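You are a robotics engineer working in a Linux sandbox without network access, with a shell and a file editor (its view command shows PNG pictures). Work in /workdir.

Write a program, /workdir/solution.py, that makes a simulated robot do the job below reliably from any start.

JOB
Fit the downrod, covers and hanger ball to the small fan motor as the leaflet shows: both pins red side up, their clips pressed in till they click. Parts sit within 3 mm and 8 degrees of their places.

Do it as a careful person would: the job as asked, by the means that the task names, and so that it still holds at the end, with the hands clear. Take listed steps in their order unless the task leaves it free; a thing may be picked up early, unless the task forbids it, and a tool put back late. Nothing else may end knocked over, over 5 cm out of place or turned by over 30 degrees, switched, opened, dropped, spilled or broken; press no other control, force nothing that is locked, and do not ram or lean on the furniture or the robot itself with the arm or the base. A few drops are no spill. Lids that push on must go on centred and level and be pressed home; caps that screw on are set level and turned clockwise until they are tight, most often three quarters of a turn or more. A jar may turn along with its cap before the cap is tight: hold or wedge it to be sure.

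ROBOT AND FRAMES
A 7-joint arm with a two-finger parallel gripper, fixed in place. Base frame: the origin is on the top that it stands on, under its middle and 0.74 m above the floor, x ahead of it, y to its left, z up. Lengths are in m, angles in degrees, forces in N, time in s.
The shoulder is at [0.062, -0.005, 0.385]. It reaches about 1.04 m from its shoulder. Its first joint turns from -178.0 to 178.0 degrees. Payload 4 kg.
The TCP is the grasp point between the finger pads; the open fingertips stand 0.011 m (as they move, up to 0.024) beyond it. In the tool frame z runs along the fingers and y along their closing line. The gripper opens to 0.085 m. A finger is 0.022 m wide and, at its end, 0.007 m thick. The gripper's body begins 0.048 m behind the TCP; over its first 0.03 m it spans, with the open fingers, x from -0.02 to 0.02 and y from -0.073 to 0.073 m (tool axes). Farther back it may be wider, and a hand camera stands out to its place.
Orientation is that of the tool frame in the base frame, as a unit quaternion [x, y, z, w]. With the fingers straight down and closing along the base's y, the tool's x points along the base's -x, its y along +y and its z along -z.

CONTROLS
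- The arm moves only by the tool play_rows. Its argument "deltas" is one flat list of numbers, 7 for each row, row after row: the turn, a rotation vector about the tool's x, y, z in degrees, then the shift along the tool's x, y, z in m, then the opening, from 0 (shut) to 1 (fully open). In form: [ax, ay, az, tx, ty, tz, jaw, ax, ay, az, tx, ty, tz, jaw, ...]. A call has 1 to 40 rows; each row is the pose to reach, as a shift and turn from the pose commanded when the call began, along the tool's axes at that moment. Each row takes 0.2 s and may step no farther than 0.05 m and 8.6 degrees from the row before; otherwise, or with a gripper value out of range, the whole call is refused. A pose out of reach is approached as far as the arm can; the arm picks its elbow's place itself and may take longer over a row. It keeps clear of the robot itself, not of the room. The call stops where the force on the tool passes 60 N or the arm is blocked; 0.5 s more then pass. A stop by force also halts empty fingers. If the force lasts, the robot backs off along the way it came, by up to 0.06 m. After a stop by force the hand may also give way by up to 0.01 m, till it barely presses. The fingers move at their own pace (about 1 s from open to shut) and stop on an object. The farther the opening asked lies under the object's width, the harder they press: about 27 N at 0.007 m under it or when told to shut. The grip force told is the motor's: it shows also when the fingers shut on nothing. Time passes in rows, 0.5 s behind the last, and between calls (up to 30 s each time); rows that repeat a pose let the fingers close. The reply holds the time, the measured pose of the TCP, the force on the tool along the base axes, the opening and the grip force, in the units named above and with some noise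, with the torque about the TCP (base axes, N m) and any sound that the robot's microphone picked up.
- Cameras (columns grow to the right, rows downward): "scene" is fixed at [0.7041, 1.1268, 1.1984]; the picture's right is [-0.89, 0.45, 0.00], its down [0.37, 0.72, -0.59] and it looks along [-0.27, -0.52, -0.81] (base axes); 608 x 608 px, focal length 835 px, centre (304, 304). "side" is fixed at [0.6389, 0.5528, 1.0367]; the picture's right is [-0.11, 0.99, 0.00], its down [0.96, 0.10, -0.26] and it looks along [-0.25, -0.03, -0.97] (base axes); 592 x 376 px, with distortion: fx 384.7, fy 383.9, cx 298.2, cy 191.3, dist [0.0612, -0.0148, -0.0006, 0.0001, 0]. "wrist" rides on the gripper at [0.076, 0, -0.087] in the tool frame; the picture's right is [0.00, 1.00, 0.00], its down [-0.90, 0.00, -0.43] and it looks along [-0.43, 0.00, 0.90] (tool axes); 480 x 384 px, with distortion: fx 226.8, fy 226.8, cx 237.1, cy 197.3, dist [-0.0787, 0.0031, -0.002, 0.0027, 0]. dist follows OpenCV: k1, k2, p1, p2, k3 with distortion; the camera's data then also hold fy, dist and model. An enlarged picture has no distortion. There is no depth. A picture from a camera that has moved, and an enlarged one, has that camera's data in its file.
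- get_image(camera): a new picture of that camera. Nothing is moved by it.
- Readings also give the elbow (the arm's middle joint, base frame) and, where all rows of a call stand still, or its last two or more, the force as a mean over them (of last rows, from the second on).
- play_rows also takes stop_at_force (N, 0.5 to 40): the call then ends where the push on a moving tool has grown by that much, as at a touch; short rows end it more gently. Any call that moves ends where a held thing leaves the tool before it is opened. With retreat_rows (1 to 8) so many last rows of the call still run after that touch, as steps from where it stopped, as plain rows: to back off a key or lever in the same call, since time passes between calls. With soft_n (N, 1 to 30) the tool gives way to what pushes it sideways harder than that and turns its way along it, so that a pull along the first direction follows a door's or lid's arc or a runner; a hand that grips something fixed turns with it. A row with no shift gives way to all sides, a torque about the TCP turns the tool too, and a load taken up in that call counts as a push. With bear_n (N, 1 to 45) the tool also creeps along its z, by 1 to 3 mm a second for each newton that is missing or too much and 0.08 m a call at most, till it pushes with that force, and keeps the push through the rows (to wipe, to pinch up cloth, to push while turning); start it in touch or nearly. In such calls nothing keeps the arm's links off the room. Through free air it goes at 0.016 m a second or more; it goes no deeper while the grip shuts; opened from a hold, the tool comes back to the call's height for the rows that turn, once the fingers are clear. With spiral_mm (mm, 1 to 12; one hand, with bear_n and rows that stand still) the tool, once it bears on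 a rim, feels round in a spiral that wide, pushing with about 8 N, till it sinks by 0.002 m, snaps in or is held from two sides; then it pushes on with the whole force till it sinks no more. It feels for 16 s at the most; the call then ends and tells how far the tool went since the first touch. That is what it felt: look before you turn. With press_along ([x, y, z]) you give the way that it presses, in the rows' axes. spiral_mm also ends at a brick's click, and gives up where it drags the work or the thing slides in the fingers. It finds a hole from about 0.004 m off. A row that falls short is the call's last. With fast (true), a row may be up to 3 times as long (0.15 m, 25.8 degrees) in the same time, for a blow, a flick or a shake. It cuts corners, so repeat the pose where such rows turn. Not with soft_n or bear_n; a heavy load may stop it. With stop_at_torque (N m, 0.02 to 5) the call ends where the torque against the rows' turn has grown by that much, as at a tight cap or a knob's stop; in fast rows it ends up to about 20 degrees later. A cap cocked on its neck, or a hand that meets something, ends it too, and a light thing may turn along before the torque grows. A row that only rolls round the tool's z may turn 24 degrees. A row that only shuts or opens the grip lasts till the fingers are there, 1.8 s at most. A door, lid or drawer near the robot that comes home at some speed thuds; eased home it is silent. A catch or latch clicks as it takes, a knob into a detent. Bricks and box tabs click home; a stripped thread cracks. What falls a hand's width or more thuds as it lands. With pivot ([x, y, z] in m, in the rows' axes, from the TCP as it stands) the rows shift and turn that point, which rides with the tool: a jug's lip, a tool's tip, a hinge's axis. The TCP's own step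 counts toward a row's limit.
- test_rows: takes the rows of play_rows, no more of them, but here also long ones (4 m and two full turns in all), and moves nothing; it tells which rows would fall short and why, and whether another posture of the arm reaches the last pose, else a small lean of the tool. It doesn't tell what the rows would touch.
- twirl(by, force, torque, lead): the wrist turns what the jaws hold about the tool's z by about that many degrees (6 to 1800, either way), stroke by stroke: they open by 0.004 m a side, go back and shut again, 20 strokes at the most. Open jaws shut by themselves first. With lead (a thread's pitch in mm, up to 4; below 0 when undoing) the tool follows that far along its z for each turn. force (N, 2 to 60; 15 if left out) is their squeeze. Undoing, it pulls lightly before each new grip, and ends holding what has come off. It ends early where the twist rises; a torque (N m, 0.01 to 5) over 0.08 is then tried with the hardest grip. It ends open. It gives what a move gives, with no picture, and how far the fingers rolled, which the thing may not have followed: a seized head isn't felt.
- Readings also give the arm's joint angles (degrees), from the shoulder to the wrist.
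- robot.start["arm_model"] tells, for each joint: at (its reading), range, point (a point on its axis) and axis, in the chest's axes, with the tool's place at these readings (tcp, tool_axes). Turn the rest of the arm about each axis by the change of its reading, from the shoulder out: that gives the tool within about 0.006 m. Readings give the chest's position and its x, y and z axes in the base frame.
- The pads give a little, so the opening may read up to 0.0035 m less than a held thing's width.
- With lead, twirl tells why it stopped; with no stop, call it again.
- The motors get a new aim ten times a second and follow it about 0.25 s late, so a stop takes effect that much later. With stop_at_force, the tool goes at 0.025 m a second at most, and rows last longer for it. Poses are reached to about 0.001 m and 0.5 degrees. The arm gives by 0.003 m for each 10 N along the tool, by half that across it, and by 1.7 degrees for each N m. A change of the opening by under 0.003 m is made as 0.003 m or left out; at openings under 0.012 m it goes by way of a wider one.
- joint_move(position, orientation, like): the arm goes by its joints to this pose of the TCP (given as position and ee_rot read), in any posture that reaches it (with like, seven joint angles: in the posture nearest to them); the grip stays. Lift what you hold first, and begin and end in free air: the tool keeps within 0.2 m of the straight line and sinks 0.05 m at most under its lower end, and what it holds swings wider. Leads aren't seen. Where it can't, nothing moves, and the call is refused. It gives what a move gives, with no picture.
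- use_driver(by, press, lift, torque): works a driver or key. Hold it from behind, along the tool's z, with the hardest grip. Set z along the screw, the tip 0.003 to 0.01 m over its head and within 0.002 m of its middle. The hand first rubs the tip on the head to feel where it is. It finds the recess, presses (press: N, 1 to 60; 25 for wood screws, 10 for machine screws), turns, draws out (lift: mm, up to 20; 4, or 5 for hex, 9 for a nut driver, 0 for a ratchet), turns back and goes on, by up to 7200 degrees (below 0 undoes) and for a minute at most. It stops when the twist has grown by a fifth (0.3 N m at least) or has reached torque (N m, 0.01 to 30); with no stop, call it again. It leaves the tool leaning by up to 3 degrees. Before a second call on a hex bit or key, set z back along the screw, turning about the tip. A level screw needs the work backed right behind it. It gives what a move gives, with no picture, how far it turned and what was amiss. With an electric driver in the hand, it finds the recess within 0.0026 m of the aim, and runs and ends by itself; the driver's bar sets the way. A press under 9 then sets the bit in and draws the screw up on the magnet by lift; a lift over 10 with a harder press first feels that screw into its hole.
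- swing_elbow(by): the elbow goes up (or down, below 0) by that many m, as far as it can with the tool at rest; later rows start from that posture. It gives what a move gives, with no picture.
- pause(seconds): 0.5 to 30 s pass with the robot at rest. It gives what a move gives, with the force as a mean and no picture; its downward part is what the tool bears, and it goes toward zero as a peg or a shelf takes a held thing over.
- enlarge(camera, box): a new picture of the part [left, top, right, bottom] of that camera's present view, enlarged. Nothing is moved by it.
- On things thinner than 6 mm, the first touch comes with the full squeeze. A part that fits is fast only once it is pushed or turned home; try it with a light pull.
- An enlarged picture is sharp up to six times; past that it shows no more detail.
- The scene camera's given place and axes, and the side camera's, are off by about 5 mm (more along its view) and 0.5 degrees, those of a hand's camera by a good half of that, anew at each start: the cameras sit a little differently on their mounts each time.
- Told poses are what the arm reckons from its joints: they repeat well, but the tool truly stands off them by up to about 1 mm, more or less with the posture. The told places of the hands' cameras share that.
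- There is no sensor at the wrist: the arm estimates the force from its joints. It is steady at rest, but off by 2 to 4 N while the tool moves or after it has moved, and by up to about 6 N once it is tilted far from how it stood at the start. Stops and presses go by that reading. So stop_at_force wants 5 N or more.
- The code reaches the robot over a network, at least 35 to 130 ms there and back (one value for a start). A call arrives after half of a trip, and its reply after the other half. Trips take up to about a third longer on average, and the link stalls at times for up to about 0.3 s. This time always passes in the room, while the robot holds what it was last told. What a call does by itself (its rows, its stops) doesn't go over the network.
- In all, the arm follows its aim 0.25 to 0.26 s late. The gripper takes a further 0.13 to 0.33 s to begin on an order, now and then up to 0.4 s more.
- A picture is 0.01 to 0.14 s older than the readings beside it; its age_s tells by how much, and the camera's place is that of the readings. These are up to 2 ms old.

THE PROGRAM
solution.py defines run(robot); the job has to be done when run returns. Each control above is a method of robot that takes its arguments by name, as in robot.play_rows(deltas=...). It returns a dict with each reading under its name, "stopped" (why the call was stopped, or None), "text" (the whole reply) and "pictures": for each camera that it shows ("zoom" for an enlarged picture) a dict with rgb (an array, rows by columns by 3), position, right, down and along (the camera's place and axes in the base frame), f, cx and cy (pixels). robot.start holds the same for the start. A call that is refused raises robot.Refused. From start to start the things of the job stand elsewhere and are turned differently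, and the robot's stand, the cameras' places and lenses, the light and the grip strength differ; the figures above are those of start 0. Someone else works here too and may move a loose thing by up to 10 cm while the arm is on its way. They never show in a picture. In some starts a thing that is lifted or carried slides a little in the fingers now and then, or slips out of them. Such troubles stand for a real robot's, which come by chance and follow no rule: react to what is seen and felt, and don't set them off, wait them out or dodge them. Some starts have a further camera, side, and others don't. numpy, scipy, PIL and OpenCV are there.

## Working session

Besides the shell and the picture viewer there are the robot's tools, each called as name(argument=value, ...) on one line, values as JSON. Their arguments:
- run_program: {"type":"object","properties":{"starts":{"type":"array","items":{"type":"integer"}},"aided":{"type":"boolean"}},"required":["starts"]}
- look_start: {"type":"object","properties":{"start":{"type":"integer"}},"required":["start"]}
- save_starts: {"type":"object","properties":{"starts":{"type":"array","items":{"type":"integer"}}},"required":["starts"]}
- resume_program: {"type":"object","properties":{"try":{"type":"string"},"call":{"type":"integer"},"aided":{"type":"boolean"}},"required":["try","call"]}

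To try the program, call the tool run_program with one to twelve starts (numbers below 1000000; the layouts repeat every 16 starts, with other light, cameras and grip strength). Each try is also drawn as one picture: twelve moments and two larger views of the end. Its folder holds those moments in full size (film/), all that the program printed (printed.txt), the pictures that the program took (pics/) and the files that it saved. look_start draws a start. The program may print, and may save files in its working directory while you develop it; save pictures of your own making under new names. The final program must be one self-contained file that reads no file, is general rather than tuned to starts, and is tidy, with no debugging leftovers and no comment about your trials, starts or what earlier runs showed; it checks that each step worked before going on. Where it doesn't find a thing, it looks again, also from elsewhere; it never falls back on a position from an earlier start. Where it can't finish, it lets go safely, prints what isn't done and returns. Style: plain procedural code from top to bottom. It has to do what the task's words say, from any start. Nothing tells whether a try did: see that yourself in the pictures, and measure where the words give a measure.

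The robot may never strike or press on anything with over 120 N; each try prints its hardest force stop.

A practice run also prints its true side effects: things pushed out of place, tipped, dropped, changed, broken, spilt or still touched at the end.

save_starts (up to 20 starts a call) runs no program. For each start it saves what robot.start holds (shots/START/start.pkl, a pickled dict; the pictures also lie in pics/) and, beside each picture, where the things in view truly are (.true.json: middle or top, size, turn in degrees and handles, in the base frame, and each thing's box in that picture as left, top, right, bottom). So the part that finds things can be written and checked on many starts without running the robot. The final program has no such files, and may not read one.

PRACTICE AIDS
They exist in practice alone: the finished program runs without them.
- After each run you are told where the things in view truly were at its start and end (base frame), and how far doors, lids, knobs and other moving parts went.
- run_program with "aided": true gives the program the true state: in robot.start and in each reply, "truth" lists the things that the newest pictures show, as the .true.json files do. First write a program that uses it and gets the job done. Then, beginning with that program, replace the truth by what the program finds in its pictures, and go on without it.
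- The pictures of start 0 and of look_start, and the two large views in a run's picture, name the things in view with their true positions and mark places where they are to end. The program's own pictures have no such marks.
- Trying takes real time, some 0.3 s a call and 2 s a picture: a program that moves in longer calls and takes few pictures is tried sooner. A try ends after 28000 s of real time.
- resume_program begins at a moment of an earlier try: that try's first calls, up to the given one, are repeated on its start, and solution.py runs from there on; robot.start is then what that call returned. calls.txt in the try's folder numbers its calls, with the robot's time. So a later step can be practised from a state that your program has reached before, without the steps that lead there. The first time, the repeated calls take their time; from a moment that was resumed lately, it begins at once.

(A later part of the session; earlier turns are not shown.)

```bash
cd /workdir && cat src/d_arm.py
```

```text
# ---------------------------------------------------------------- the arm's postures and clearance

def chain(joints):
    """The tool's pose, and each joint's point and axis, at these joint angles."""
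    arm, T = rig["arm"], np.eye(4)
    points, axes = [], []
    for point, axis, change in zip(arm["points"], arm["axes"], joints - arm["at"]):
        points.append(carry(T, point))
        axes.append(T[:3, :3] @ axis)
        step = turn(axis, change)
        step[:3, 3] = point - step[:3, :3] @ point
        T = T @ step
    return T @ arm["tool"], np.array(points), np.array(axes)


def beyond_range(joints, margin):
    low, high = rig["arm"]["range"].T
    return joints - np.clip(joints, low + margin, high - margin)


def settle(goal, joints, limits=1.0):
    """Joint angles near the given ones that reach the goal, elbow up and off the joints' ends; None if there are none."""
    for _ in range(40):
        T, points, axes = chain(joints)
        miss = np.r_[T[:3, 3] - goal[:3, 3], 5 * turn_vector(T @ inverse(goal))]
        over = beyond_range(joints, np.array([25, 3, 25, 6, 25, 10, 25]))
        J = np.vstack([np.radians(np.cross(axes, T[:3, 3] - points)).T, 5 * axes.T,
                       0.02 * np.eye(7)[2], 0.1 * limits * np.diag(over != 0), 0.03 * np.eye(7)])
        step = np.linalg.lstsq(J, -np.r_[miss, 0.02 * joints[2], 0.1 * limits * over, np.zeros(7)], rcond=None)[0]
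        joints = joints + step * min(1.0, 20 / (np.abs(step).max() + 1e-9))
        if np.abs(step).max() < 0.3:
            break
    return joints if np.linalg.norm(miss) < 4 and not (limits and beyond_range(joints, 2.5).any()) else None


def stretch(T):
    """How far the wrist is from the shoulder with the tool at T."""
    return float(np.linalg.norm(carry(T, rig["arm"]["wrist"]) - rig["arm"]["points"][1]))


def in_reach(T, spare=6.0):
    return 0.37 * rig["arm"]["span"] < stretch(T) < rig["arm"]["span"] - spare


def postures(goal, near):
    """The postures that reach the goal, the easiest first."""
    if not in_reach(goal, 2.0):
        return []
    outward = heading(carry(goal, rig["arm"]["wrist"]) - rig["arm"]["points"][0])
    plain = settle(goal, np.array([outward, 40, 0, 80, 5, 50, wrapped(heading(goal[:3, 0]) - outward)]), limits=0)
    if plain is None:
        return []
    found = []
    for seed in (wrapped(plain), wrapped(plain * [1, 1, 1, 1, 1, -1, 1] + [0, 0, 0, 0, 180, 0, 180])):
        others = [seed - 360 * np.sign(seed[k]) * np.eye(7)[k] for k in (4, 6) if abs(seed[k]) > 150]
        found += [q for q in (settle(goal, s) for s in [seed] + others) if q is not None and arm_clearance(q) > 0]
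    return sorted(found, key=lambda q: 2 * abs(q[2]) + 0.4 * abs(q[4]) + 0.6 * np.abs(q - near).max())


def kit():
    return things["board"]["T"]


def room_clearance(points):
    """How far points of the kit frame are from the leaflet, the wiring boxes beside the board and the wall."""
    x, y, z = points.T
    leaflet = np.max([np.abs(x) - 265, z - 270, 0.87 * (140 - y) + 0.5 * z], axis=0)
    return np.min([leaflet, np.max([405 - x, 40 - y, z - 45], axis=0), 470 - y], axis=0)


def clearance(points, without=()):
    """The least distance from these points to what stands on the table."""
    if "motor" not in things:
        return float(points[:, 2].min() - 240)
    least = min(room_clearance(carry(inverse(kit()), points)).min(), STAND["distance"](points).min())
    if "table" not in without:
        least = min(least, points[:, 2].min())
    for name, thing in things.items():
        if name not in without and not thing["held"] and not thing.get("lost"):
            middle, radius = thing["shape"]["bound"]
            near = points[np.linalg.norm(points - carry(thing["T"], middle), axis=1) < radius + max(least, 0)]
            if len(near):
                least = min(least, thing["shape"]["distance"](carry(inverse(thing["T"]), near)).min())
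    return float(least)


def links(joints, count):
    """Points along the middle of the upper arm, the forearm and the wrist."""
    T, points, _ = chain(joints)
    corners = [points[1], points[3], points[5], carry(T, [0, 0, -180])]
    return np.vstack([np.linspace(a, b, count) for a, b in zip(corners, corners[1:])])


def arm_clearance(joints):
    return clearance(links(joints, 6)) - 50


def hand_points(width):
    """Points all over the hand and what it holds, in the tool frame."""
    load = [carry(t["T"], t["shape"]["skin"]) for t in things.values() if t["held"]]
    return np.vstack([hand_shape(width)["skin"]] + load)


# ---------------------------------------------------------------- moving

def take_reading(reply):
    T = shift(1000 * np.asarray(reply["position"]))
    T[:3, :3] = Rotation.from_quat(reply["ee_rot"]).as_matrix()
    rig.update(tool=T, width=1000 * reply["width"], joints=np.array(reply["joint angles"], float),
               force=np.array(reply["force"], float), still=False)
    rig["heard"] = rig.get("heard", "") + str(reply.get("heard") or "")
    return reply


def set_up(robot):
    start, model = robot.start, robot.start["arm_model"]
    things.clear()
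    rig.clear()
    take_reading(start)
    chest = shift(1000 * np.asarray(start["chest position"]))
    chest[:3, :3] = np.transpose(start["chest axes"])
    tool = shift(1000 * np.asarray(model["tcp"]))
    tool[:3, :3] = Rotation.from_matrix(np.transpose(model["tool_axes"])).as_matrix()
    tool = chest @ tool
    points = carry(chest, 1000 * np.asarray(model["point"]))
    rig["arm"] = dict(points=points, axes=unit(np.asarray(model["axis"]) @ chest[:3, :3].T), tool=tool,
                      at=np.array(model["at"]), range=np.array(model["range"], float), wrist=carry(inverse(tool), points[5]),
                      span=np.linalg.norm(points[3] - points[1]) + np.linalg.norm(points[5] - points[3]))
    rig["arm"]["range"][1, 0] = -6.0   # farther back the upper arm comes near the pole
    rig.update(robot=robot, aim=tool.copy(), opening=FULL_OPENING, drift=np.eye(4), still=True,
               cameras=start["pictures"], mount=inverse(tool) @ camera_pose(start["pictures"]["wrist"]),
               lens=dict(wrist=estimate(np.eye(4), [3, 3, 4, 0.3, 0.3, 0.3]),
                         scene=estimate(np.eye(4), [5, 5, 10, 0.5, 0.5, 0.5])))


def held():
    return next((name for name, thing in things.items() if thing["held"]), None)


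def check_grip(reply):
    """Notices when the held part is no longer between the fingers."""
    name = held()
    if name and ("left the tool" in str(reply["stopped"]) or rig["width"] < max(0.5, things[name]["gripped"] - 4)):
        things[name].update(T=rig["tool"] @ things[name]["T"], held=False, lost=True)
        raise Trouble(f"the {name} slipped out of the fingers")


def steps_through(poses, pace):
    """Steps of pace mm that lead from the first pose straight through the others."""
    steps = []
    for last, goal in zip(poses, poses[1:]):
        D = inverse(last) @ goal
        count = int(max(np.linalg.norm(D[:3, 3]) / pace, np.linalg.norm(turn_vector(D)) / min(7.0, 2 * pace))) + 1
        steps += [last @ shift(D[:3, 3] * k / count) @ turn(turn_vector(D), k / count) for k in range(1, count + 1)]
    return steps


def rows_of(poses):
    offsets = [inverse(rig["aim"]) @ T for T in poses]
    return [float(v) for D in offsets for v in (*turn_vector(D), *D[:3, 3] / 1000, rig["opening"] / FULL_OPENING)]


def glide(*goals, pace=25.0, dwell=0, **how):
    """Moves in straight lines through the goals. Returns why the move stopped early, or None."""
    steps = steps_through([rig["aim"], *goals], pace) + [goals[-1]] * dwell
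    for first in range(0, len(steps), 40):
        poses = steps[first:first + 40]
        reply = take_reading(rig["robot"].play_rows(deltas=rows_of(poses), **how))
        distance, angle = apart(rig["tool"], poses[-1])
        stopped = reply["stopped"] or ("it fell short" if distance > 20 or angle > 6 else None)
        rig["aim"] = (rig["tool"] if stopped or "bear_n" in how else poses[-1]).copy()
        check_grip(reply)
        if stopped:
            return stopped
    return None


def set_jaws(opening):
    """Orders an opening for the empty hand and waits for the fingers."""
    before, rig["opening"] = rig["width"], opening
    if abs(before - opening) > 1:
        glide(rig["aim"])
    for _ in range(3):
        if opening > before + 2 and abs(rig["width"] - opening) > 1.5:
            glide(rig["aim"], dwell=2)


def raised(T, height):
    """T lifted by so much, and drawn in or pushed out as far as the arm's reach asks."""
    T = shift(0, 0, height) @ T
    outward = unit((carry(T, rig["arm"]["wrist"]) - rig["arm"]["points"][1]) * [1, 1, 0])
    for _ in range(20 if height else 0):
        if not in_reach(T):
            T = shift(outward * (5 if stretch(T) < 0.6 * rig["arm"]["span"] else -5)) @ T
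    return T


def joint_path(first, last, step):
    return np.linspace(first, last, int(np.abs(last - first).max() / step) + 4)


def swing_is_clear(first, last, points):
    """Whether turning all joints evenly from one posture to the other keeps clear and near the straight line."""
    path = joint_path(first, last, 3)
    poses = [chain(q)[0] for q in path]
    track = np.array([T[:3, 3] for T in poses])
    line = np.linspace(track[0], track[-1], 20)
    if np.linalg.norm(track[:, None] - line, axis=2).min(axis=1).max() > 170:
        return False
    if track[:, 2].min() < min(track[0, 2], track[-1, 2]) - 40:
        return False
    if np.ptp(track[:, :2], axis=0).max() > 80 and min(carry(T, points)[:, 2].min() for T in poses) < OVER_LOOSE_PARTS:
        return False
    arm_room = min(0.0, arm_clearance(first) - 1)
    for T, q in zip(poses, path):
        from_ends = min(sum(apart(T, end)) for end in (poses[0], poses[-1]))
        if clearance(carry(T, points)) < min(18, 8 + from_ends / 5) or arm_clearance(q) < arm_room:
            return False
    return True


def climb(T, joints, level, points):
    """Poses from T up to this level, the hand getting more upright if it has to, and the last posture; None if barred."""
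    height = level - T[2, 3]
    if height <= 0:
        return [T], joints
    room, erect = min(3.0, clearance(carry(T, points)) - 0.5), turn_vector(aligning(T[:3, 2], -Z))
    for share in (0, 0.4, 0.8):
        poses = [T, raised(T, min(40.0, 0.4 * height)), raised(turned_about(T, T[:3, 3], turn(erect, share)), height)]
        end = settle_near(poses[-1], joints)
        if end is not None and not beyond_range(end, 2).any() and all(
                clearance(carry(step, points)) > room for step in steps_through(poses, 15)):
            return poses, end
    return None


def routes(goal):
    """Ways to the goal: the poses to rise through, the postures to swing through and the poses to come down through."""
    points, ends, climbs = hand_points(rig["width"]), postures(goal, rig["joints"]), {}
    for rank, hops in sorted(product(range(len(ends)), (1, 2, 3)), key=lambda pair: 1.5 * pair[0] + pair[1]):
        for level in (0, *range(130, 431, 30)):
            for T, joints in (rig["aim"], rig["joints"]), (goal, ends[rank]):
                if (level, *joints) not in climbs:
                    climbs[level, *joints] = climb(T, joints, level, points)
            up, down = climbs[level, *rig["joints"]], climbs[level, *ends[rank]]
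            stops = np.linspace(up[1], down[1], hops + 1) if up and down else []
            if len(stops) and all(swing_is_clear(p, q, points) for p, q in zip(stops, stops[1:])):
                yield up[0][1:], [(chain(q)[0], q) for q in stops[1:-1]] + [(down[0][-1], down[1])], down[0][-2::-1]
                break


def settle_near(goal, joints):
    """The posture in which a short straight move from these joint angles ends."""
    for _ in range(14):
        T, points, axes = chain(joints)
        miss, over = np.r_[T[:3, 3] - goal[:3, 3], 5 * turn_vector(T @ inverse(goal))], beyond_range(joints, 4)
        J = np.vstack([np.radians(np.cross(axes, T[:3, 3] - points)).T, 5 * axes.T, np.diag(over != 0), 0.3 * np.eye(7)])
        step = np.linalg.lstsq(J, -np.r_[miss, over, np.zeros(7)], rcond=None)[0]
        joints = joints + step * min(1.0, 12 / (np.abs(step).max() + 1e-9))
    return joints if np.linalg.norm(miss) < 5 else None


def swing(T, joints):
    """Turns the joints to this pose and posture; if that is refused, goes by rows or in halves. Returns whether the arm could."""
    robot = rig["robot"]
    try:
        reply = take_reading(robot.joint_move(position=(T[:3, 3] / 1000).tolist(), like=joints.tolist(),
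                                              orientation=Rotation.from_matrix(T[:3, :3]).as_quat().tolist()))
        rig["aim"] = T.copy() if apart(rig["tool"], T)[0] < 5 else rig["tool"].copy()
        check_grip(reply)
        stopped = reply["stopped"]
    except robot.Refused:
        poses = [chain(q)[0] for q in joint_path(rig["joints"], joints, 12)[1:-1]] + [T]
        if "fall short" in robot.test_rows(deltas=rows_of(poses))["text"]:
            half, before = (joints - rig["joints"]) / 2, rig["joints"]
            if np.abs(half).max() < 30 or not swing(chain(before + half)[0], before + half):
                return False
            return np.abs(before + half - rig["joints"]).max() < 25 and swing(T, joints)
        stopped = glide(*poses)
    rig["drift"] = np.eye(4)
    if stopped:
        raise Trouble("the arm was stopped on its way")
    return True


def stand_tall():
    """Lifts the hand high and turns it upright. Returns whether that changed anything."""
    points = hand_points(rig["width"])
    up = climb(rig["aim"], rig["joints"], 350, points)
    if up is None:
        return False
    top = up[0][-1]
    upright = raised(turned_about(top, top[:3, 3], aligning(top[:3, 2], -Z)), 20)
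    if sum(apart(upright, rig["aim"])) < 30 or any(clearance(carry(T, points)) < 15 for T in steps_through([top, upright], 15)):
        return False
    glide(*up[0][1:], upright)
    return True


def travel(goal):
    """Goes to the goal over everything that stands on the table; where there is no way, from higher up."""
    for _ in range(6):
        start = rig["aim"]
        for up, hops, down in routes(goal):
            if up:
                glide(*up)
            if all(swing(T, joints) for T, joints in hops):
                if down:
                    glide(*down)
                if apart(goal, rig["tool"])[0] < 6:
                    return
            if rig["aim"] is not start:
                break
        else:
            if not stand_tall():
                break
    raise Trouble("the arm found no clear way")


# ---------------------------------------------------------------- taking pictures

def come_to_rest():
    if not rig["still"]:
        check_grip(take_reading(rig["robot"].pause(seconds=0.6)))
        rig["still"] = True


def snapshot(camera):
    come_to_rest()
    return make_view(rig["robot"].get_image(camera=camera)["pictures"][camera], camera)


def enlargement(camera, box):
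    come_to_rest()
    return rig["robot"].enlarge(camera=camera, box=[int(v) for v in np.round(box)])["pictures"]["zoom"]


def close_up(camera, point, size):
    """An enlarged view that takes in about size mm around a point."""
    come_to_rest()
    whole = rig["cameras"][camera]
    told = rig["tool"] @ rig["mount"] if camera == "wrist" else camera_pose(whole)
    local = carry(inverse(told @ rig["lens"][camera]["T"]), point)
    flat = np.clip(local[:2] / max(local[2], 1.0), -1.3, 1.3)
    bend = whole["dist"][0] if whole.get("dist") is not None else 0.0
    frame = np.array(whole["rgb"].shape[1::-1], float)
    half = frame / 2 * np.clip(size * whole["f"] / max(local[2], 1.0) / frame[1], 1 / 6, 0.9)
    middle = np.clip(whole["f"] * flat * (1 + bend * flat @ flat) + [whole["cx"], whole["cy"]], half, frame - half)
    view = make_view(enlargement(camera, np.r_[middle - half, middle + half]), camera)
    if camera == "wrist":
        rig["tool"] = view["tool"].copy()
    return view


def mosaic():
    """One sharp view of all that the wrist camera sees beyond the fingers, put together from four enlargements."""
    frame = np.tile(rig["cameras"]["wrist"]["rgb"].shape[1::-1], 2)
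    pictures = [enlargement("wrist", frame * [u, v, u + 0.37, v + 0.37]) for u in (0.15, 0.48) for v in (0, 0.33)]
    f = pictures[0]["f"]
    starts = np.array([(-p["cx"] * f / p["f"], -p["cy"] * f / p["f"]) for p in pictures])
    ends = starts + [frame[:2] * f / p["f"] for p in pictures]
    corner = np.sort(starts, axis=0)[1]
    size = tuple((np.sort(ends, axis=0)[-2] - corner).astype(int).tolist())
    total, weights = 0.0, 0.0
    for picture, start in zip(pictures, starts):
        k, rgb = f / picture["f"], np.ascontiguousarray(picture["rgb"])
        into = np.c_[k * np.eye(2), start - corner + (k - 1) / 2]
        ramps = [np.minimum(np.arange(n), np.arange(n)[::-1]).clip(0, 25) ** 2 + 1.0 for n in rgb.shape[:2]]
        weight = cv2.warpAffine(np.outer(*ramps).astype(np.float32), into, size)[..., None] + 1e-6
        total = total + weight * cv2.warpAffine(rgb, into, size, borderMode=cv2.BORDER_REPLICATE)
        weights = weights + weight
    return make_view(dict(pictures[0], rgb=total / weights + 0.5, cx=-corner[0], cy=-corner[1]), "wrist")


def looking_at(point, azimuth, lean, distance):
    """The tool's pose that puts the point in the middle of the wrist picture."""
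    return shift(point) @ hand_turn(azimuth, lean) @ shift(-carry(rig["mount"], [0, 0, distance]))


def can_stand(T, room, width=None, without=()):
    points = carry(T, hand_points(rig["width"] if width is None else width))
    return in_reach(T) and clearance(points, without) > room and bool(postures(T, rig["joints"]))


def look_from(point, azimuth, lean, distance):
    """Brings the wrist camera to look at the point, as nearly from the given side as the arm and the room allow."""
    options = [(abs(a) / 3 + abs(b) + c / 3, a, b, c) for a in range(-180, 180, 15)
               for b in range(-50, 41, 10) for c in (0, 30, 70, 120, 180) if abs(lean + b) <= 56]
    poses = (looking_at(point, azimuth + a, lean + b, distance + c) for _, a, b, c in sorted(options))
    for T in islice((T for T in poses if can_stand(T, 22)), 0, 60, 20):
        with suppress(Trouble):
            return travel(T)
    raise Trouble("the camera can't be brought there")
```

```bash
cd /workdir && cat src/b_shapes2.py && cat src/a_head.py && cat t/lowroll.py t/trace.py t/stress.py
```

```text
def motor_shape():
    return turned_shape(
        [(0, 9), (90, 9), (105, 30), (105, 52), (98, 66), (80, 76), (50, 81), (28, 82), (28, 84), (16, 84),
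         (16, 123), (13.7, 123), (11.2, 120), (11.2, 91), (0, 91)], rims=(8, 10, 11, 12), flanks=(9,), pitch=1.2,
        marks=[both_sides(rectangle(16.5, 26.5, -1.5, 1.5, 84.2, 0.5)), cross_hole(16, 3.35, LOWER_HOLE)])


def board_shape():
    lines = np.vstack([rectangle(-360, 360, -190, 130, z, 7) for z in (0, BOARD_TOP)])
    return block_shape([(-360, 360, -190, 130, -20, BOARD_TOP)], lines, pitch=50)


def holders_shape():
    """The rod's holder, the ball's peg, the clips' blocks and the two pin rests, in the kit frame."""
    x, y = ROD_HOLDER
    blocks = [(x - a, x + a, y - b, y + b, BOARD_TOP, 33) for a, b in ((19, 7), (17, 12), (12, 17), (7, 19))]
    blocks += [(x - 12, x + 12, y - 12, y + 12, BOARD_TOP, 24) for x, y in CLIP_BLOCKS]
    blocks.append((267, 283, 47, 63, BOARD_TOP, 30))
    for y in (-42, -124):
        blocks += [(159, 171, y - 9, y + 9, BOARD_TOP, 25), (191, 199, y - 4, y + 4, BOARD_TOP, 17)]
    return block_shape(blocks, pitch=20)


def rod_shape():
    line = [stroke([(10.75, y, 24), (10.75, y, 128)], 2.5) for y in (-0.8, 0.8)]
    return turned_shape([(8.4, 0), (10.65, 0), (10.65, ROD_LENGTH - 0.4), (10.4, ROD_LENGTH), (8.4, ROD_LENGTH)],
                        rims=(1, 3, 4), flanks=(1,),
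                        marks=[both_sides(np.vstack(line)), cross_hole(10.65, 3.35, 16), cross_hole(10.65, 3.35, 136)])


def cover_shape():
    return turned_shape([(41, 0), (43.2, 0), (41.2, 8), (40.2, 18), (39.2, 35), (37.2, 52), (32.7, 62), (18, 62), (18, 79.5),
                         (13.55, 88), (11.6, 88), (11.6, 62), (14, 58), (30, 58), (35, 35)],
                        rims=(1, 6, 9, 10), flanks=(1, 2, 3, 4, 5, 7, 8))


def ring_shape():
    return turned_shape([(20.5, 0), (29, 0), (29, 10), (20.5, 10), (18.7, 8), (18.7, 2)],
                        rims=(0, 1, 2, 3, 4, 5), flanks=(1,), pitch=1.0)


def canopy_shape():
    return turned_shape([(19, 0), (27.05, 0), (27.05, 13), (39.5, 20), (51, 30), (56.4, 41), (60.15, 52), (58.7, 52), (53, 41),
                         (47, 31.5), (37, 22.5), (26, 15), (24, 3), (19, 2)], rims=(1, 6, 13), flanks=(1, 2, 3, 4, 5))


def ball_shape():
    return turned_shape([(11.2, 0), (16.7, 0), (21, 8), (23.1, 18.8), (16, 18.8), (16, 50.2), (15, 51.2), (6.9, 51.2),
                         (6.9, 48), (11.2, 48)], rims=(3, 6, 7), flanks=(1, 2, 4), pitch=1.2,
                        marks=[both_sides(rectangle(8.1, 14.3, -1.6, 1.6, 51.4, 0.5)), cross_hole(16, 3.3, BALL_HOLE)])


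def pin_shape():
    """Origin where the shank leaves the head; the shank runs along -x and the red face looks along z."""
    shank = turned_shape([(0, -PIN_LENGTH), (1.3, -PIN_LENGTH), (3, -39.4), (3, 0), (0, 0)], rims=(1,), flanks=(1, 2), pitch=0.8)
    axis, a = turn(Y, 90), np.linspace(0, 2 * np.pi, 25)
    hole = stroke(np.c_[1.62 * np.cos(a) - PIN_HOLE, 1.62 * np.sin(a), np.sqrt(9 - (1.62 * np.sin(a)) ** 2)], 9)
    head = block_shape([(0, 11, -6, 6, -7, 7)], pitch=6)
    corners = np.array([(x, y, z) for x in (0.27, 10.7) for y in (-5.75, 5.75) for z in (-6.75, 6.75)])
    edges = [stroke([corners[i], corners[i + k]], 0.8)[1:-1] for k in (1, 2, 4) for i in range(8) if not i & k]
    lines = [moved(axis, shank["lines"][::3]), hole, moved(turn(X, 180), hole), *edges,
             rectangle(0.78, 10.2, -5.25, 5.25, 7.1, 0.6)]
    return dict(lines=np.vstack(lines), flanks=shank["flanks"], axis=axis, bound=(np.array([-16.0, 0, 0]), 29.0),
                solid=lambda points: head["solid"](points) | shank["solid"](points @ axis[:3, :3]),
                distance=lambda points: np.minimum(head["distance"](points), shank["distance"](points @ axis[:3, :3])),
                skin=np.vstack([head["skin"], carry(axis, shank["skin"][::3])]))


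def clip_shape():
    """Origin at the tip of the straight leg; the loop stands along z and bulges along y."""
    course = [(0, 0), (0, 24.3), (-1.2, 27.5), (-3, 30.2), (-3.4, 33.8), (-2.8, 37.5), (0, 39.8), (3.6, 40.6), (6.9, 39.5),
              (9.4, 37), (9.8, 34), (8.8, 29.3), (6.9, 24), (1.8, 14.4), (2.2, 12.8), (4.5, 10), (4.2, 6.5), (7.2, 0)]
    wire = stroke([(0, y, z) for y, z in course], 0.6)
    return dict(block_shape([(-0.7, 0.7, -4, 10.5, 0, 41.3)], wire), wire=True, solid=lambda points: points[..., 0] > np.inf)


SHAPES = dict(motor=motor_shape(), board=board_shape(), holders=holders_shape(), rod=rod_shape(), cover=cover_shape(),
              ring=ring_shape(), canopy=canopy_shape(), ball=ball_shape(), pin=pin_shape(), clip=clip_shape())
STAND = block_shape([(-85, 140, -140, 240, 0, 115), (-90, -5, 135, 220, 100, 1200)], pitch=500)   # the robot's plate and pole

# Colours, points that have them, and the way that these must face to be seen, if any.
PAINT = dict(
    rod=[("white", circle(5, z, 4)[:, :3], None) for z in (50, 120)], cover=[("white", circle(26, 45, 10)[:, :3], None)],
    ring=[("brass", circle(24, 6, 10)[:, :3], None)], canopy=[("white", circle(44, 26, 10)[:, :3], None)],
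    ball=[("black", circle(14, 25, 10)[:, :3], None), ("red", np.array([(x, 0, 51.4) for x in (-12, -10, 10, 12)]), Z)], clip=[],
    pin=[("grey", np.outer(range(-32, -2, 6), X), None), ("other", carry(shift(-20, 0, 0) @ turn(Y, 90), circle(11, 0, 10)[:, :3]), None)] + [
        ("grey" if roll else "red", carry(turn(X, roll), circle(2, 6.5, 4)[:, :3] + 5.5 * X), turn(X, roll)[:3, 2])
        for roll in (0, 90, 180, 270)])
"""Fits the downrod, pins, clips, covers and hanger ball to the fan motor.

Lengths are in mm, angles in degrees, poses are 4 x 4 matrices in the base frame.
The kit frame has its origin on the table under the motor's axis, x along the
coupling's cross hole towards the downrod's holder and y towards the leaflet.
Parts are measured by fitting their outlines to the edges in enlarged pictures.
"""
from contextlib import suppress
from functools import cache
from itertools import islice, product

import cv2
import numpy as np
from scipy.linalg import block_diag
from scipy.spatial.transform import Rotation

X, Y, Z = np.eye(3)
FULL_OPENING = 85.0
BOARD_TOP = 9.0
ROD_HOLDER = (175, 65)
CLIP_BLOCKS = ((-145, -112), (-205, -112))
ROD_LENGTH = 152.0
LOWER_HOLE = 107.0     # height of the coupling's cross hole
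BALL_HOLE = 32.0       # height of the ball's cross hole over its foot
SLEEVE = 16.0          # outer radius of the coupling and of the ball's neck
PIN_LENGTH = 43.2      # from the head to the tip
PIN_HOLE = 36.55       # from the head to the hole for the clip
WIRE = 1.4
LOOP_TOP = np.array([0, 3.3, 39.6])   # where the fingertips bear on a clip
OVER_LOOSE_PARTS = 105.0

rig = {}      # the robot, its last reading, the pose last commanded, the cameras' corrections
things = {}   # what has been found, by name


class Trouble(Exception):
    """A step did not work."""


class Impasse(Trouble):
    """Trying the step again would not help."""


# ---------------------------------------------------------------- poses

def unit(v):
    return v / np.maximum(np.linalg.norm(v, axis=-1, keepdims=True), 1e-9)


def shift(x, y=None, z=None):
    T = np.eye(4)
    T[:3, 3] = x if y is None else (x, y, z)
    return T


def turn(axis, degrees=1.0):
    T = np.eye(4)
    T[:3, :3] = cv2.Rodrigues(np.radians(degrees) * np.asarray(axis, float))[0]
    return T


def inverse(T):
    return np.linalg.inv(T)


def carry(T, points):
    return np.asarray(points, float) @ T[:3, :3].T + T[:3, 3]


def turn_vector(T):
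    return Rotation.from_matrix(T[:3, :3]).as_rotvec(degrees=True)


def turned_about(T, point, rotation):
    return shift(point) @ rotation @ shift(-np.asarray(point)) @ T


def angle_between(a, b):
    return float(np.degrees(np.arccos(np.clip(unit(a) @ unit(b), -1, 1))))


def aligning(a, b):
    """The least turn that brings direction a onto b."""
    return turn(unit(np.cross(a, b)), angle_between(a, b))


def heading(v):
    return float(np.degrees(np.arctan2(v[1], v[0])))


def wrapped(degrees, period=360.0):
    return (degrees + period / 2) % period - period / 2


def apart(A, B):
    """Distance and angle between two poses."""
    D = inverse(A) @ B
    return float(np.linalg.norm(D[:3, 3])), float(np.linalg.norm(turn_vector(D)))


def hand_turn(azimuth, lean=0.0):
    """Fingers down with the camera towards the azimuth; the hand leans that way too, or away if lean < 0."""
    return turn(Z, azimuth) @ turn(Y, lean) @ turn(X, 180)


# the true tilt of the lower pin through an aided run, from the truth stored with the views
import pickle,sys,glob,re,numpy as np
for run in sys.argv[1:]:
    phase={}; cur=''
    for l in open(f'runs/{run}/log.txt'):
        if l.startswith('>>') or l.startswith('DONE'): cur=l.strip()[:28]
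        m=re.match(r'\s+view (\d+)',l)
        if m: phase[int(m[1])]=cur
    last=None; out=[]
    for n in sorted(phase):
        tr=pickle.load(open(f'runs/{run}/view{n:03d}.pkl','rb'))['truth'] or []
        for t in tr:
            if t['name']=='cross pin' and abs(t['centre'][2]-.107)<.002:
                if last is None or abs(t['tilt']-last)>=2: out.append('v%d[%s]:%d'%(n,phase[n],t['tilt'])); last=t['tilt']
    print(run,*out[-14:],sep='\n   ' if len(sys.argv)<4 else ' ')


# ======== development tracing
import pickle, time, traceback
np.set_printoptions(precision=1, suppress=True, linewidth=200)
_log = [None]; _n = [0]; _t0 = time.time()
def log(*a):
    if _log[0] is None: _log[0] = open('log.txt', 'a', buffering=1)
    print(*a, file=_log[0])
def pose_text(T):
    return '%s %s' % (np.round(T[:3, 3], 1), np.round(Rotation.from_matrix(T[:3, :3]).as_euler('ZYX', degrees=True), 1))
def in_kit(T):
    return inverse(kit()) @ T if 'motor' in things else T
class Traced:
    def __init__(s, robot): s.r = robot; s.start = robot.start; s.Refused = robot.Refused; s.n = 0
    def __getattr__(s, name):
        def call(**k):
            extra = {a: b for a, b in k.items() if a not in ('deltas', 'position', 'orientation', 'like')}
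            try: r = getattr(s.r, name)(**k)
            except s.Refused as e:
                log('  REFUSED', name, e, np.round(k.get('like', 0))); raise
            s.n += 1
            if 'position' in r:
                T = shift(1000 * np.array(r['position'])); T[:3, :3] = Rotation.from_quat(r['ee_rot']).as_matrix()
                known = ('stopped', 'text', 't', 'position', 'ee_rot', 'force', 'wrist_torque', 'width', 'grasp_force', 'joint angles', 'elbow', "joints allow a turn about the tool's z of", 'chest position', 'chest axes', 'truth', 'pictures')
                log(' #%d' % s.n, name[:5], extra or '', 't', r['t'], pose_text(in_kit(T)), 'F', in_kit(np.eye(4))[:3, :3] @ r['force'], 'w', round(r['width'] * 1000, 1), ('STOP ' + r['stopped'][11:50]) if r['stopped'] else '', {a: b for a, b in r.items() if a not in known and a != 'mean force' and not a.startswith('stopped')} or '', np.round(r['joint angles']).astype(int) if name == 'joint_move' else '')
            else: log(' #%d' % s.n, name, k.get('camera', r['text'][:200]))
            if 'truth' in r: rig['truth'] = r['truth']
            return r
        return call
_make_view = make_view
def make_view(picture, camera):
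    v = _make_view(picture, camera); _n[0] += 1; v['id'] = _n[0]
    with open('view%03d.pkl' % _n[0], 'wb') as f:
        pickle.dump(dict(picture={k: (cv2.imencode('.png', np.asarray(x).astype(np.uint8))[1] if k == 'rgb' else x) for k, x in picture.items()}, camera=camera, joints=rig['joints'], arm=rig['arm'], tool=rig['tool'], width=rig['width'], mount=rig['mount'], drift=rig['drift'], call=getattr(rig['robot'], 'n', 0),
                         lens={k: l['T'] for k, l in rig['lens'].items()}, things={k: (t['T'], t['held']) for k, t in things.items()}, truth=rig.get('truth')), f)
    log('   view', _n[0], camera)
    return v

def checkpoint(label):
    n = rig['robot'].n
    state = dict(rig={k: v for k, v in rig.items() if k != 'robot' and not isinstance(k, tuple)}, things={k: {a: b for a, b in t.items() if a != 'shape'} for k, t in things.items()}, n=n, view=_n[0])
    pickle.dump(state, open('state%03d.pkl' % n, 'wb')); log('==== checkpoint', label, 'call', n)
def restore(robot, run, n):
    state = pickle.load(open('/workdir/runs/%s/state%03d.pkl' % (run, n), 'rb'))
    rig.clear(); things.clear(); rig.update(state['rig'], robot=Traced(robot)); rig['robot'].n = state['n']; _n[0] = state['view']
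    for k, t in state['things'].items(): things[k] = dict(t, shape=SHAPES[k.split()[-1]])
    log('restored', run, n, 'off by', np.array(robot.start['position']) * 1000 - rig['tool'][:3, 3] if 'position' in robot.start else '')

def _wrap(name, after):
    f = globals()[name]
    def g(*a, **k):
        t = time.process_time(); before = {n: th['T'] for n, th in things.items()}
        r = f(*a, **k)
        try: after(r, before, time.process_time() - t, *a, **k)
        except Exception as e: log('trace hook failed', name, repr(e))
        return r
    globals()[name] = g
_last = {}
_wrap('fit', lambda r, b, t, *a, **k: _last.update(found=r.round(2).tolist()))
def _obs(r, before, t, views, free, fixed=()):
    log('OBSERVE', 'ok' if r > SEEN else 'BAD', free, list(fixed), '%.2f' % r, _last['found'][:2], 'drift', pose_text(rig['drift']))
    for n in free:
        m = ''
        if n in SEATS and SEATS[n][0] in things and misfit(n)[1] < 40: m = 'misfit %s' % np.round(misfit(n), 1)
        log('     ', n, 'change', pose_text(inverse(before[n]) @ things[n]['T']), 'now', pose_text(in_kit(pose_of(n))), m)
_wrap('observe', _obs)
def _lik(r, before, t, views, name, guesses, resting=False):
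    log('LIKELIEST', name, 'of', len(guesses), 'q %.2f colour %.2f' % r[:2], pose_text(inverse(things[name]['T']) @ r[2]['T'] if r[2]['held'] else in_kit(r[2]['T'])), 'cpu %.0f' % t)
_wrap('likeliest', _lik)
_wrap('recognise', lambda r, b, t, name, T, fallen=None: log('RECOGNISE', name, r, fallen, pose_text(in_kit(T)), 'cpu %.0f' % t))
_wrap('finds_it_slid', lambda r, b, t, name: log('SLID?', name, r))
_wrap('stations_of', lambda r, b, t, name: log('STATIONS', name, np.round(r[:2]).tolist()) if 'clip' in name else None)
_wrap('shows_clip', lambda r, b, t, name, s: log('shows', s[0], r))
def _plan(r, before, t, name, goals, *a, **k):
    log('PLAN', name, 'cpu %.0f' % t, None if r is None else (pose_text(r[0]['T']), 'w %.0f cost %.0f' % (r[0]['width'], r[0]['cost']), 'place ' + pose_text(in_kit(r[2])) if r[2] is not None else 'direct short %.0f roll %.0f' % (r[1]['short'], r[1]['roll'])))
_wrap('plan_taking', _plan)
_wrap('calibrate', lambda *a: log('CALIBRATE', _last['found'], pose_text(rig['lens']['wrist']['T'])))
_wrap('calibrate_scene_camera', lambda *a: log('SCENE', _last['found'], pose_text(rig['lens']['scene']['T'])))
_wrap('survey', lambda *a: checkpoint('survey'))
def _done(r, b, t, name):
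    log('DONE', name, np.round(misfit(name), 1), pose_text(in_kit(pose_of(name)))); rig['done'] = rig.get('done', []) + [name]; checkpoint(name)
_wrap('fit_part', _done)
def _announce(name):
    f = globals()[name]
    def g(*a, **k):
        log('>>', name, *[x for x in a if isinstance(x, (str, float, int))]); return f(*a, **k)
    globals()[name] = g
for _f in ('pick', 'lift', 'lay_down', 'bring_in', 'slide_home', 'click_home', 'let_go', 'recover', 'put_aside', 'inspect_pin', 'find_hole', 'press_down', 'roll_upright', 'stand_tall', 'search'): _announce(_f)
def _trouble(self, *a): log('TROUBLE', *a); Exception.__init__(self, *a)
Trouble.__init__ = _trouble
import os, json
_start = int(os.getcwd().split('start')[-1]); _todo = json.load(open('/workdir/stress.json')).get(str(_start), {})
log('STRESS', _todo)
def true_clips():
    seen = set()
    for cam in ('wrist', 'scene'):
        for t in rig['robot'].get_image(camera=cam).get('truth', []):
            c = carry(inverse(kit()), 1000 * np.array(t['centre']))
            if any(k in t['name'] for k in ('clip', 'pin')) and np.hypot(*c[:2]) < 60 and tuple(c) not in seen:
                seen.add(tuple(c)); log('TRUE', t['name'], c, 'yaw %.1f' % wrapped(t['yaw'] - heading(kit()[:3, 0])), 'tilt', t.get('tilt'))
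_press_down = press_down
def press_down(name, line, length, most):
    if most == 32 and _todo.pop('weak ' + name, None): log('INJECT weak'); most = 4
    return _press_down(name, line, length, most)
_let_go = let_go
def let_go(name):
    hurt = False
    if 'clicked' in things[name] and 'yaw ' + name in _todo:
        log('INJECT yaw'); hurt = True
        glide(turned_about(rig['aim'], pose_of(name)[:3, 3], turn(Z, _todo.pop('yaw ' + name))), pace=1, stop_at_force=6)
    if is_entered(name) and 'roll ' + name in _todo:
        log('INJECT roll'); hurt = True
        push(name, 4, 10); roll_by(name, _todo.pop('roll ' + name)); push(name, 0.5, 6)
    _let_go(name)
    if hurt: things[name]['T'] = seat_of(name)
    if kind(name) in ('pin', 'clip') and is_entered(name): true_clips()
_travel = travel
def travel(goal):
    name = held()
    if name and 'drop ' + name in _todo:
        up = _todo.pop('drop ' + name); log('INJECT drop')
        glide(raised(rig['aim'], up))
        rig['robot'].play_rows(deltas=[0, 0, 0, 0, 0, 0, min(1, (rig['width'] + 14) / 85)])
        glide(rig['aim'], dwell=4)
    return _travel(goal)
_wrap('press_from_above', lambda *a: true_clips())
_announce('press_from_above'); _announce('square_up')
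_run = run
def run(robot):
    try: _run(Traced(robot))
    except Exception:
        log(traceback.format_exc()); print(traceback.format_exc()[-400:])
    log('END real', int(time.time() - _t0))
```

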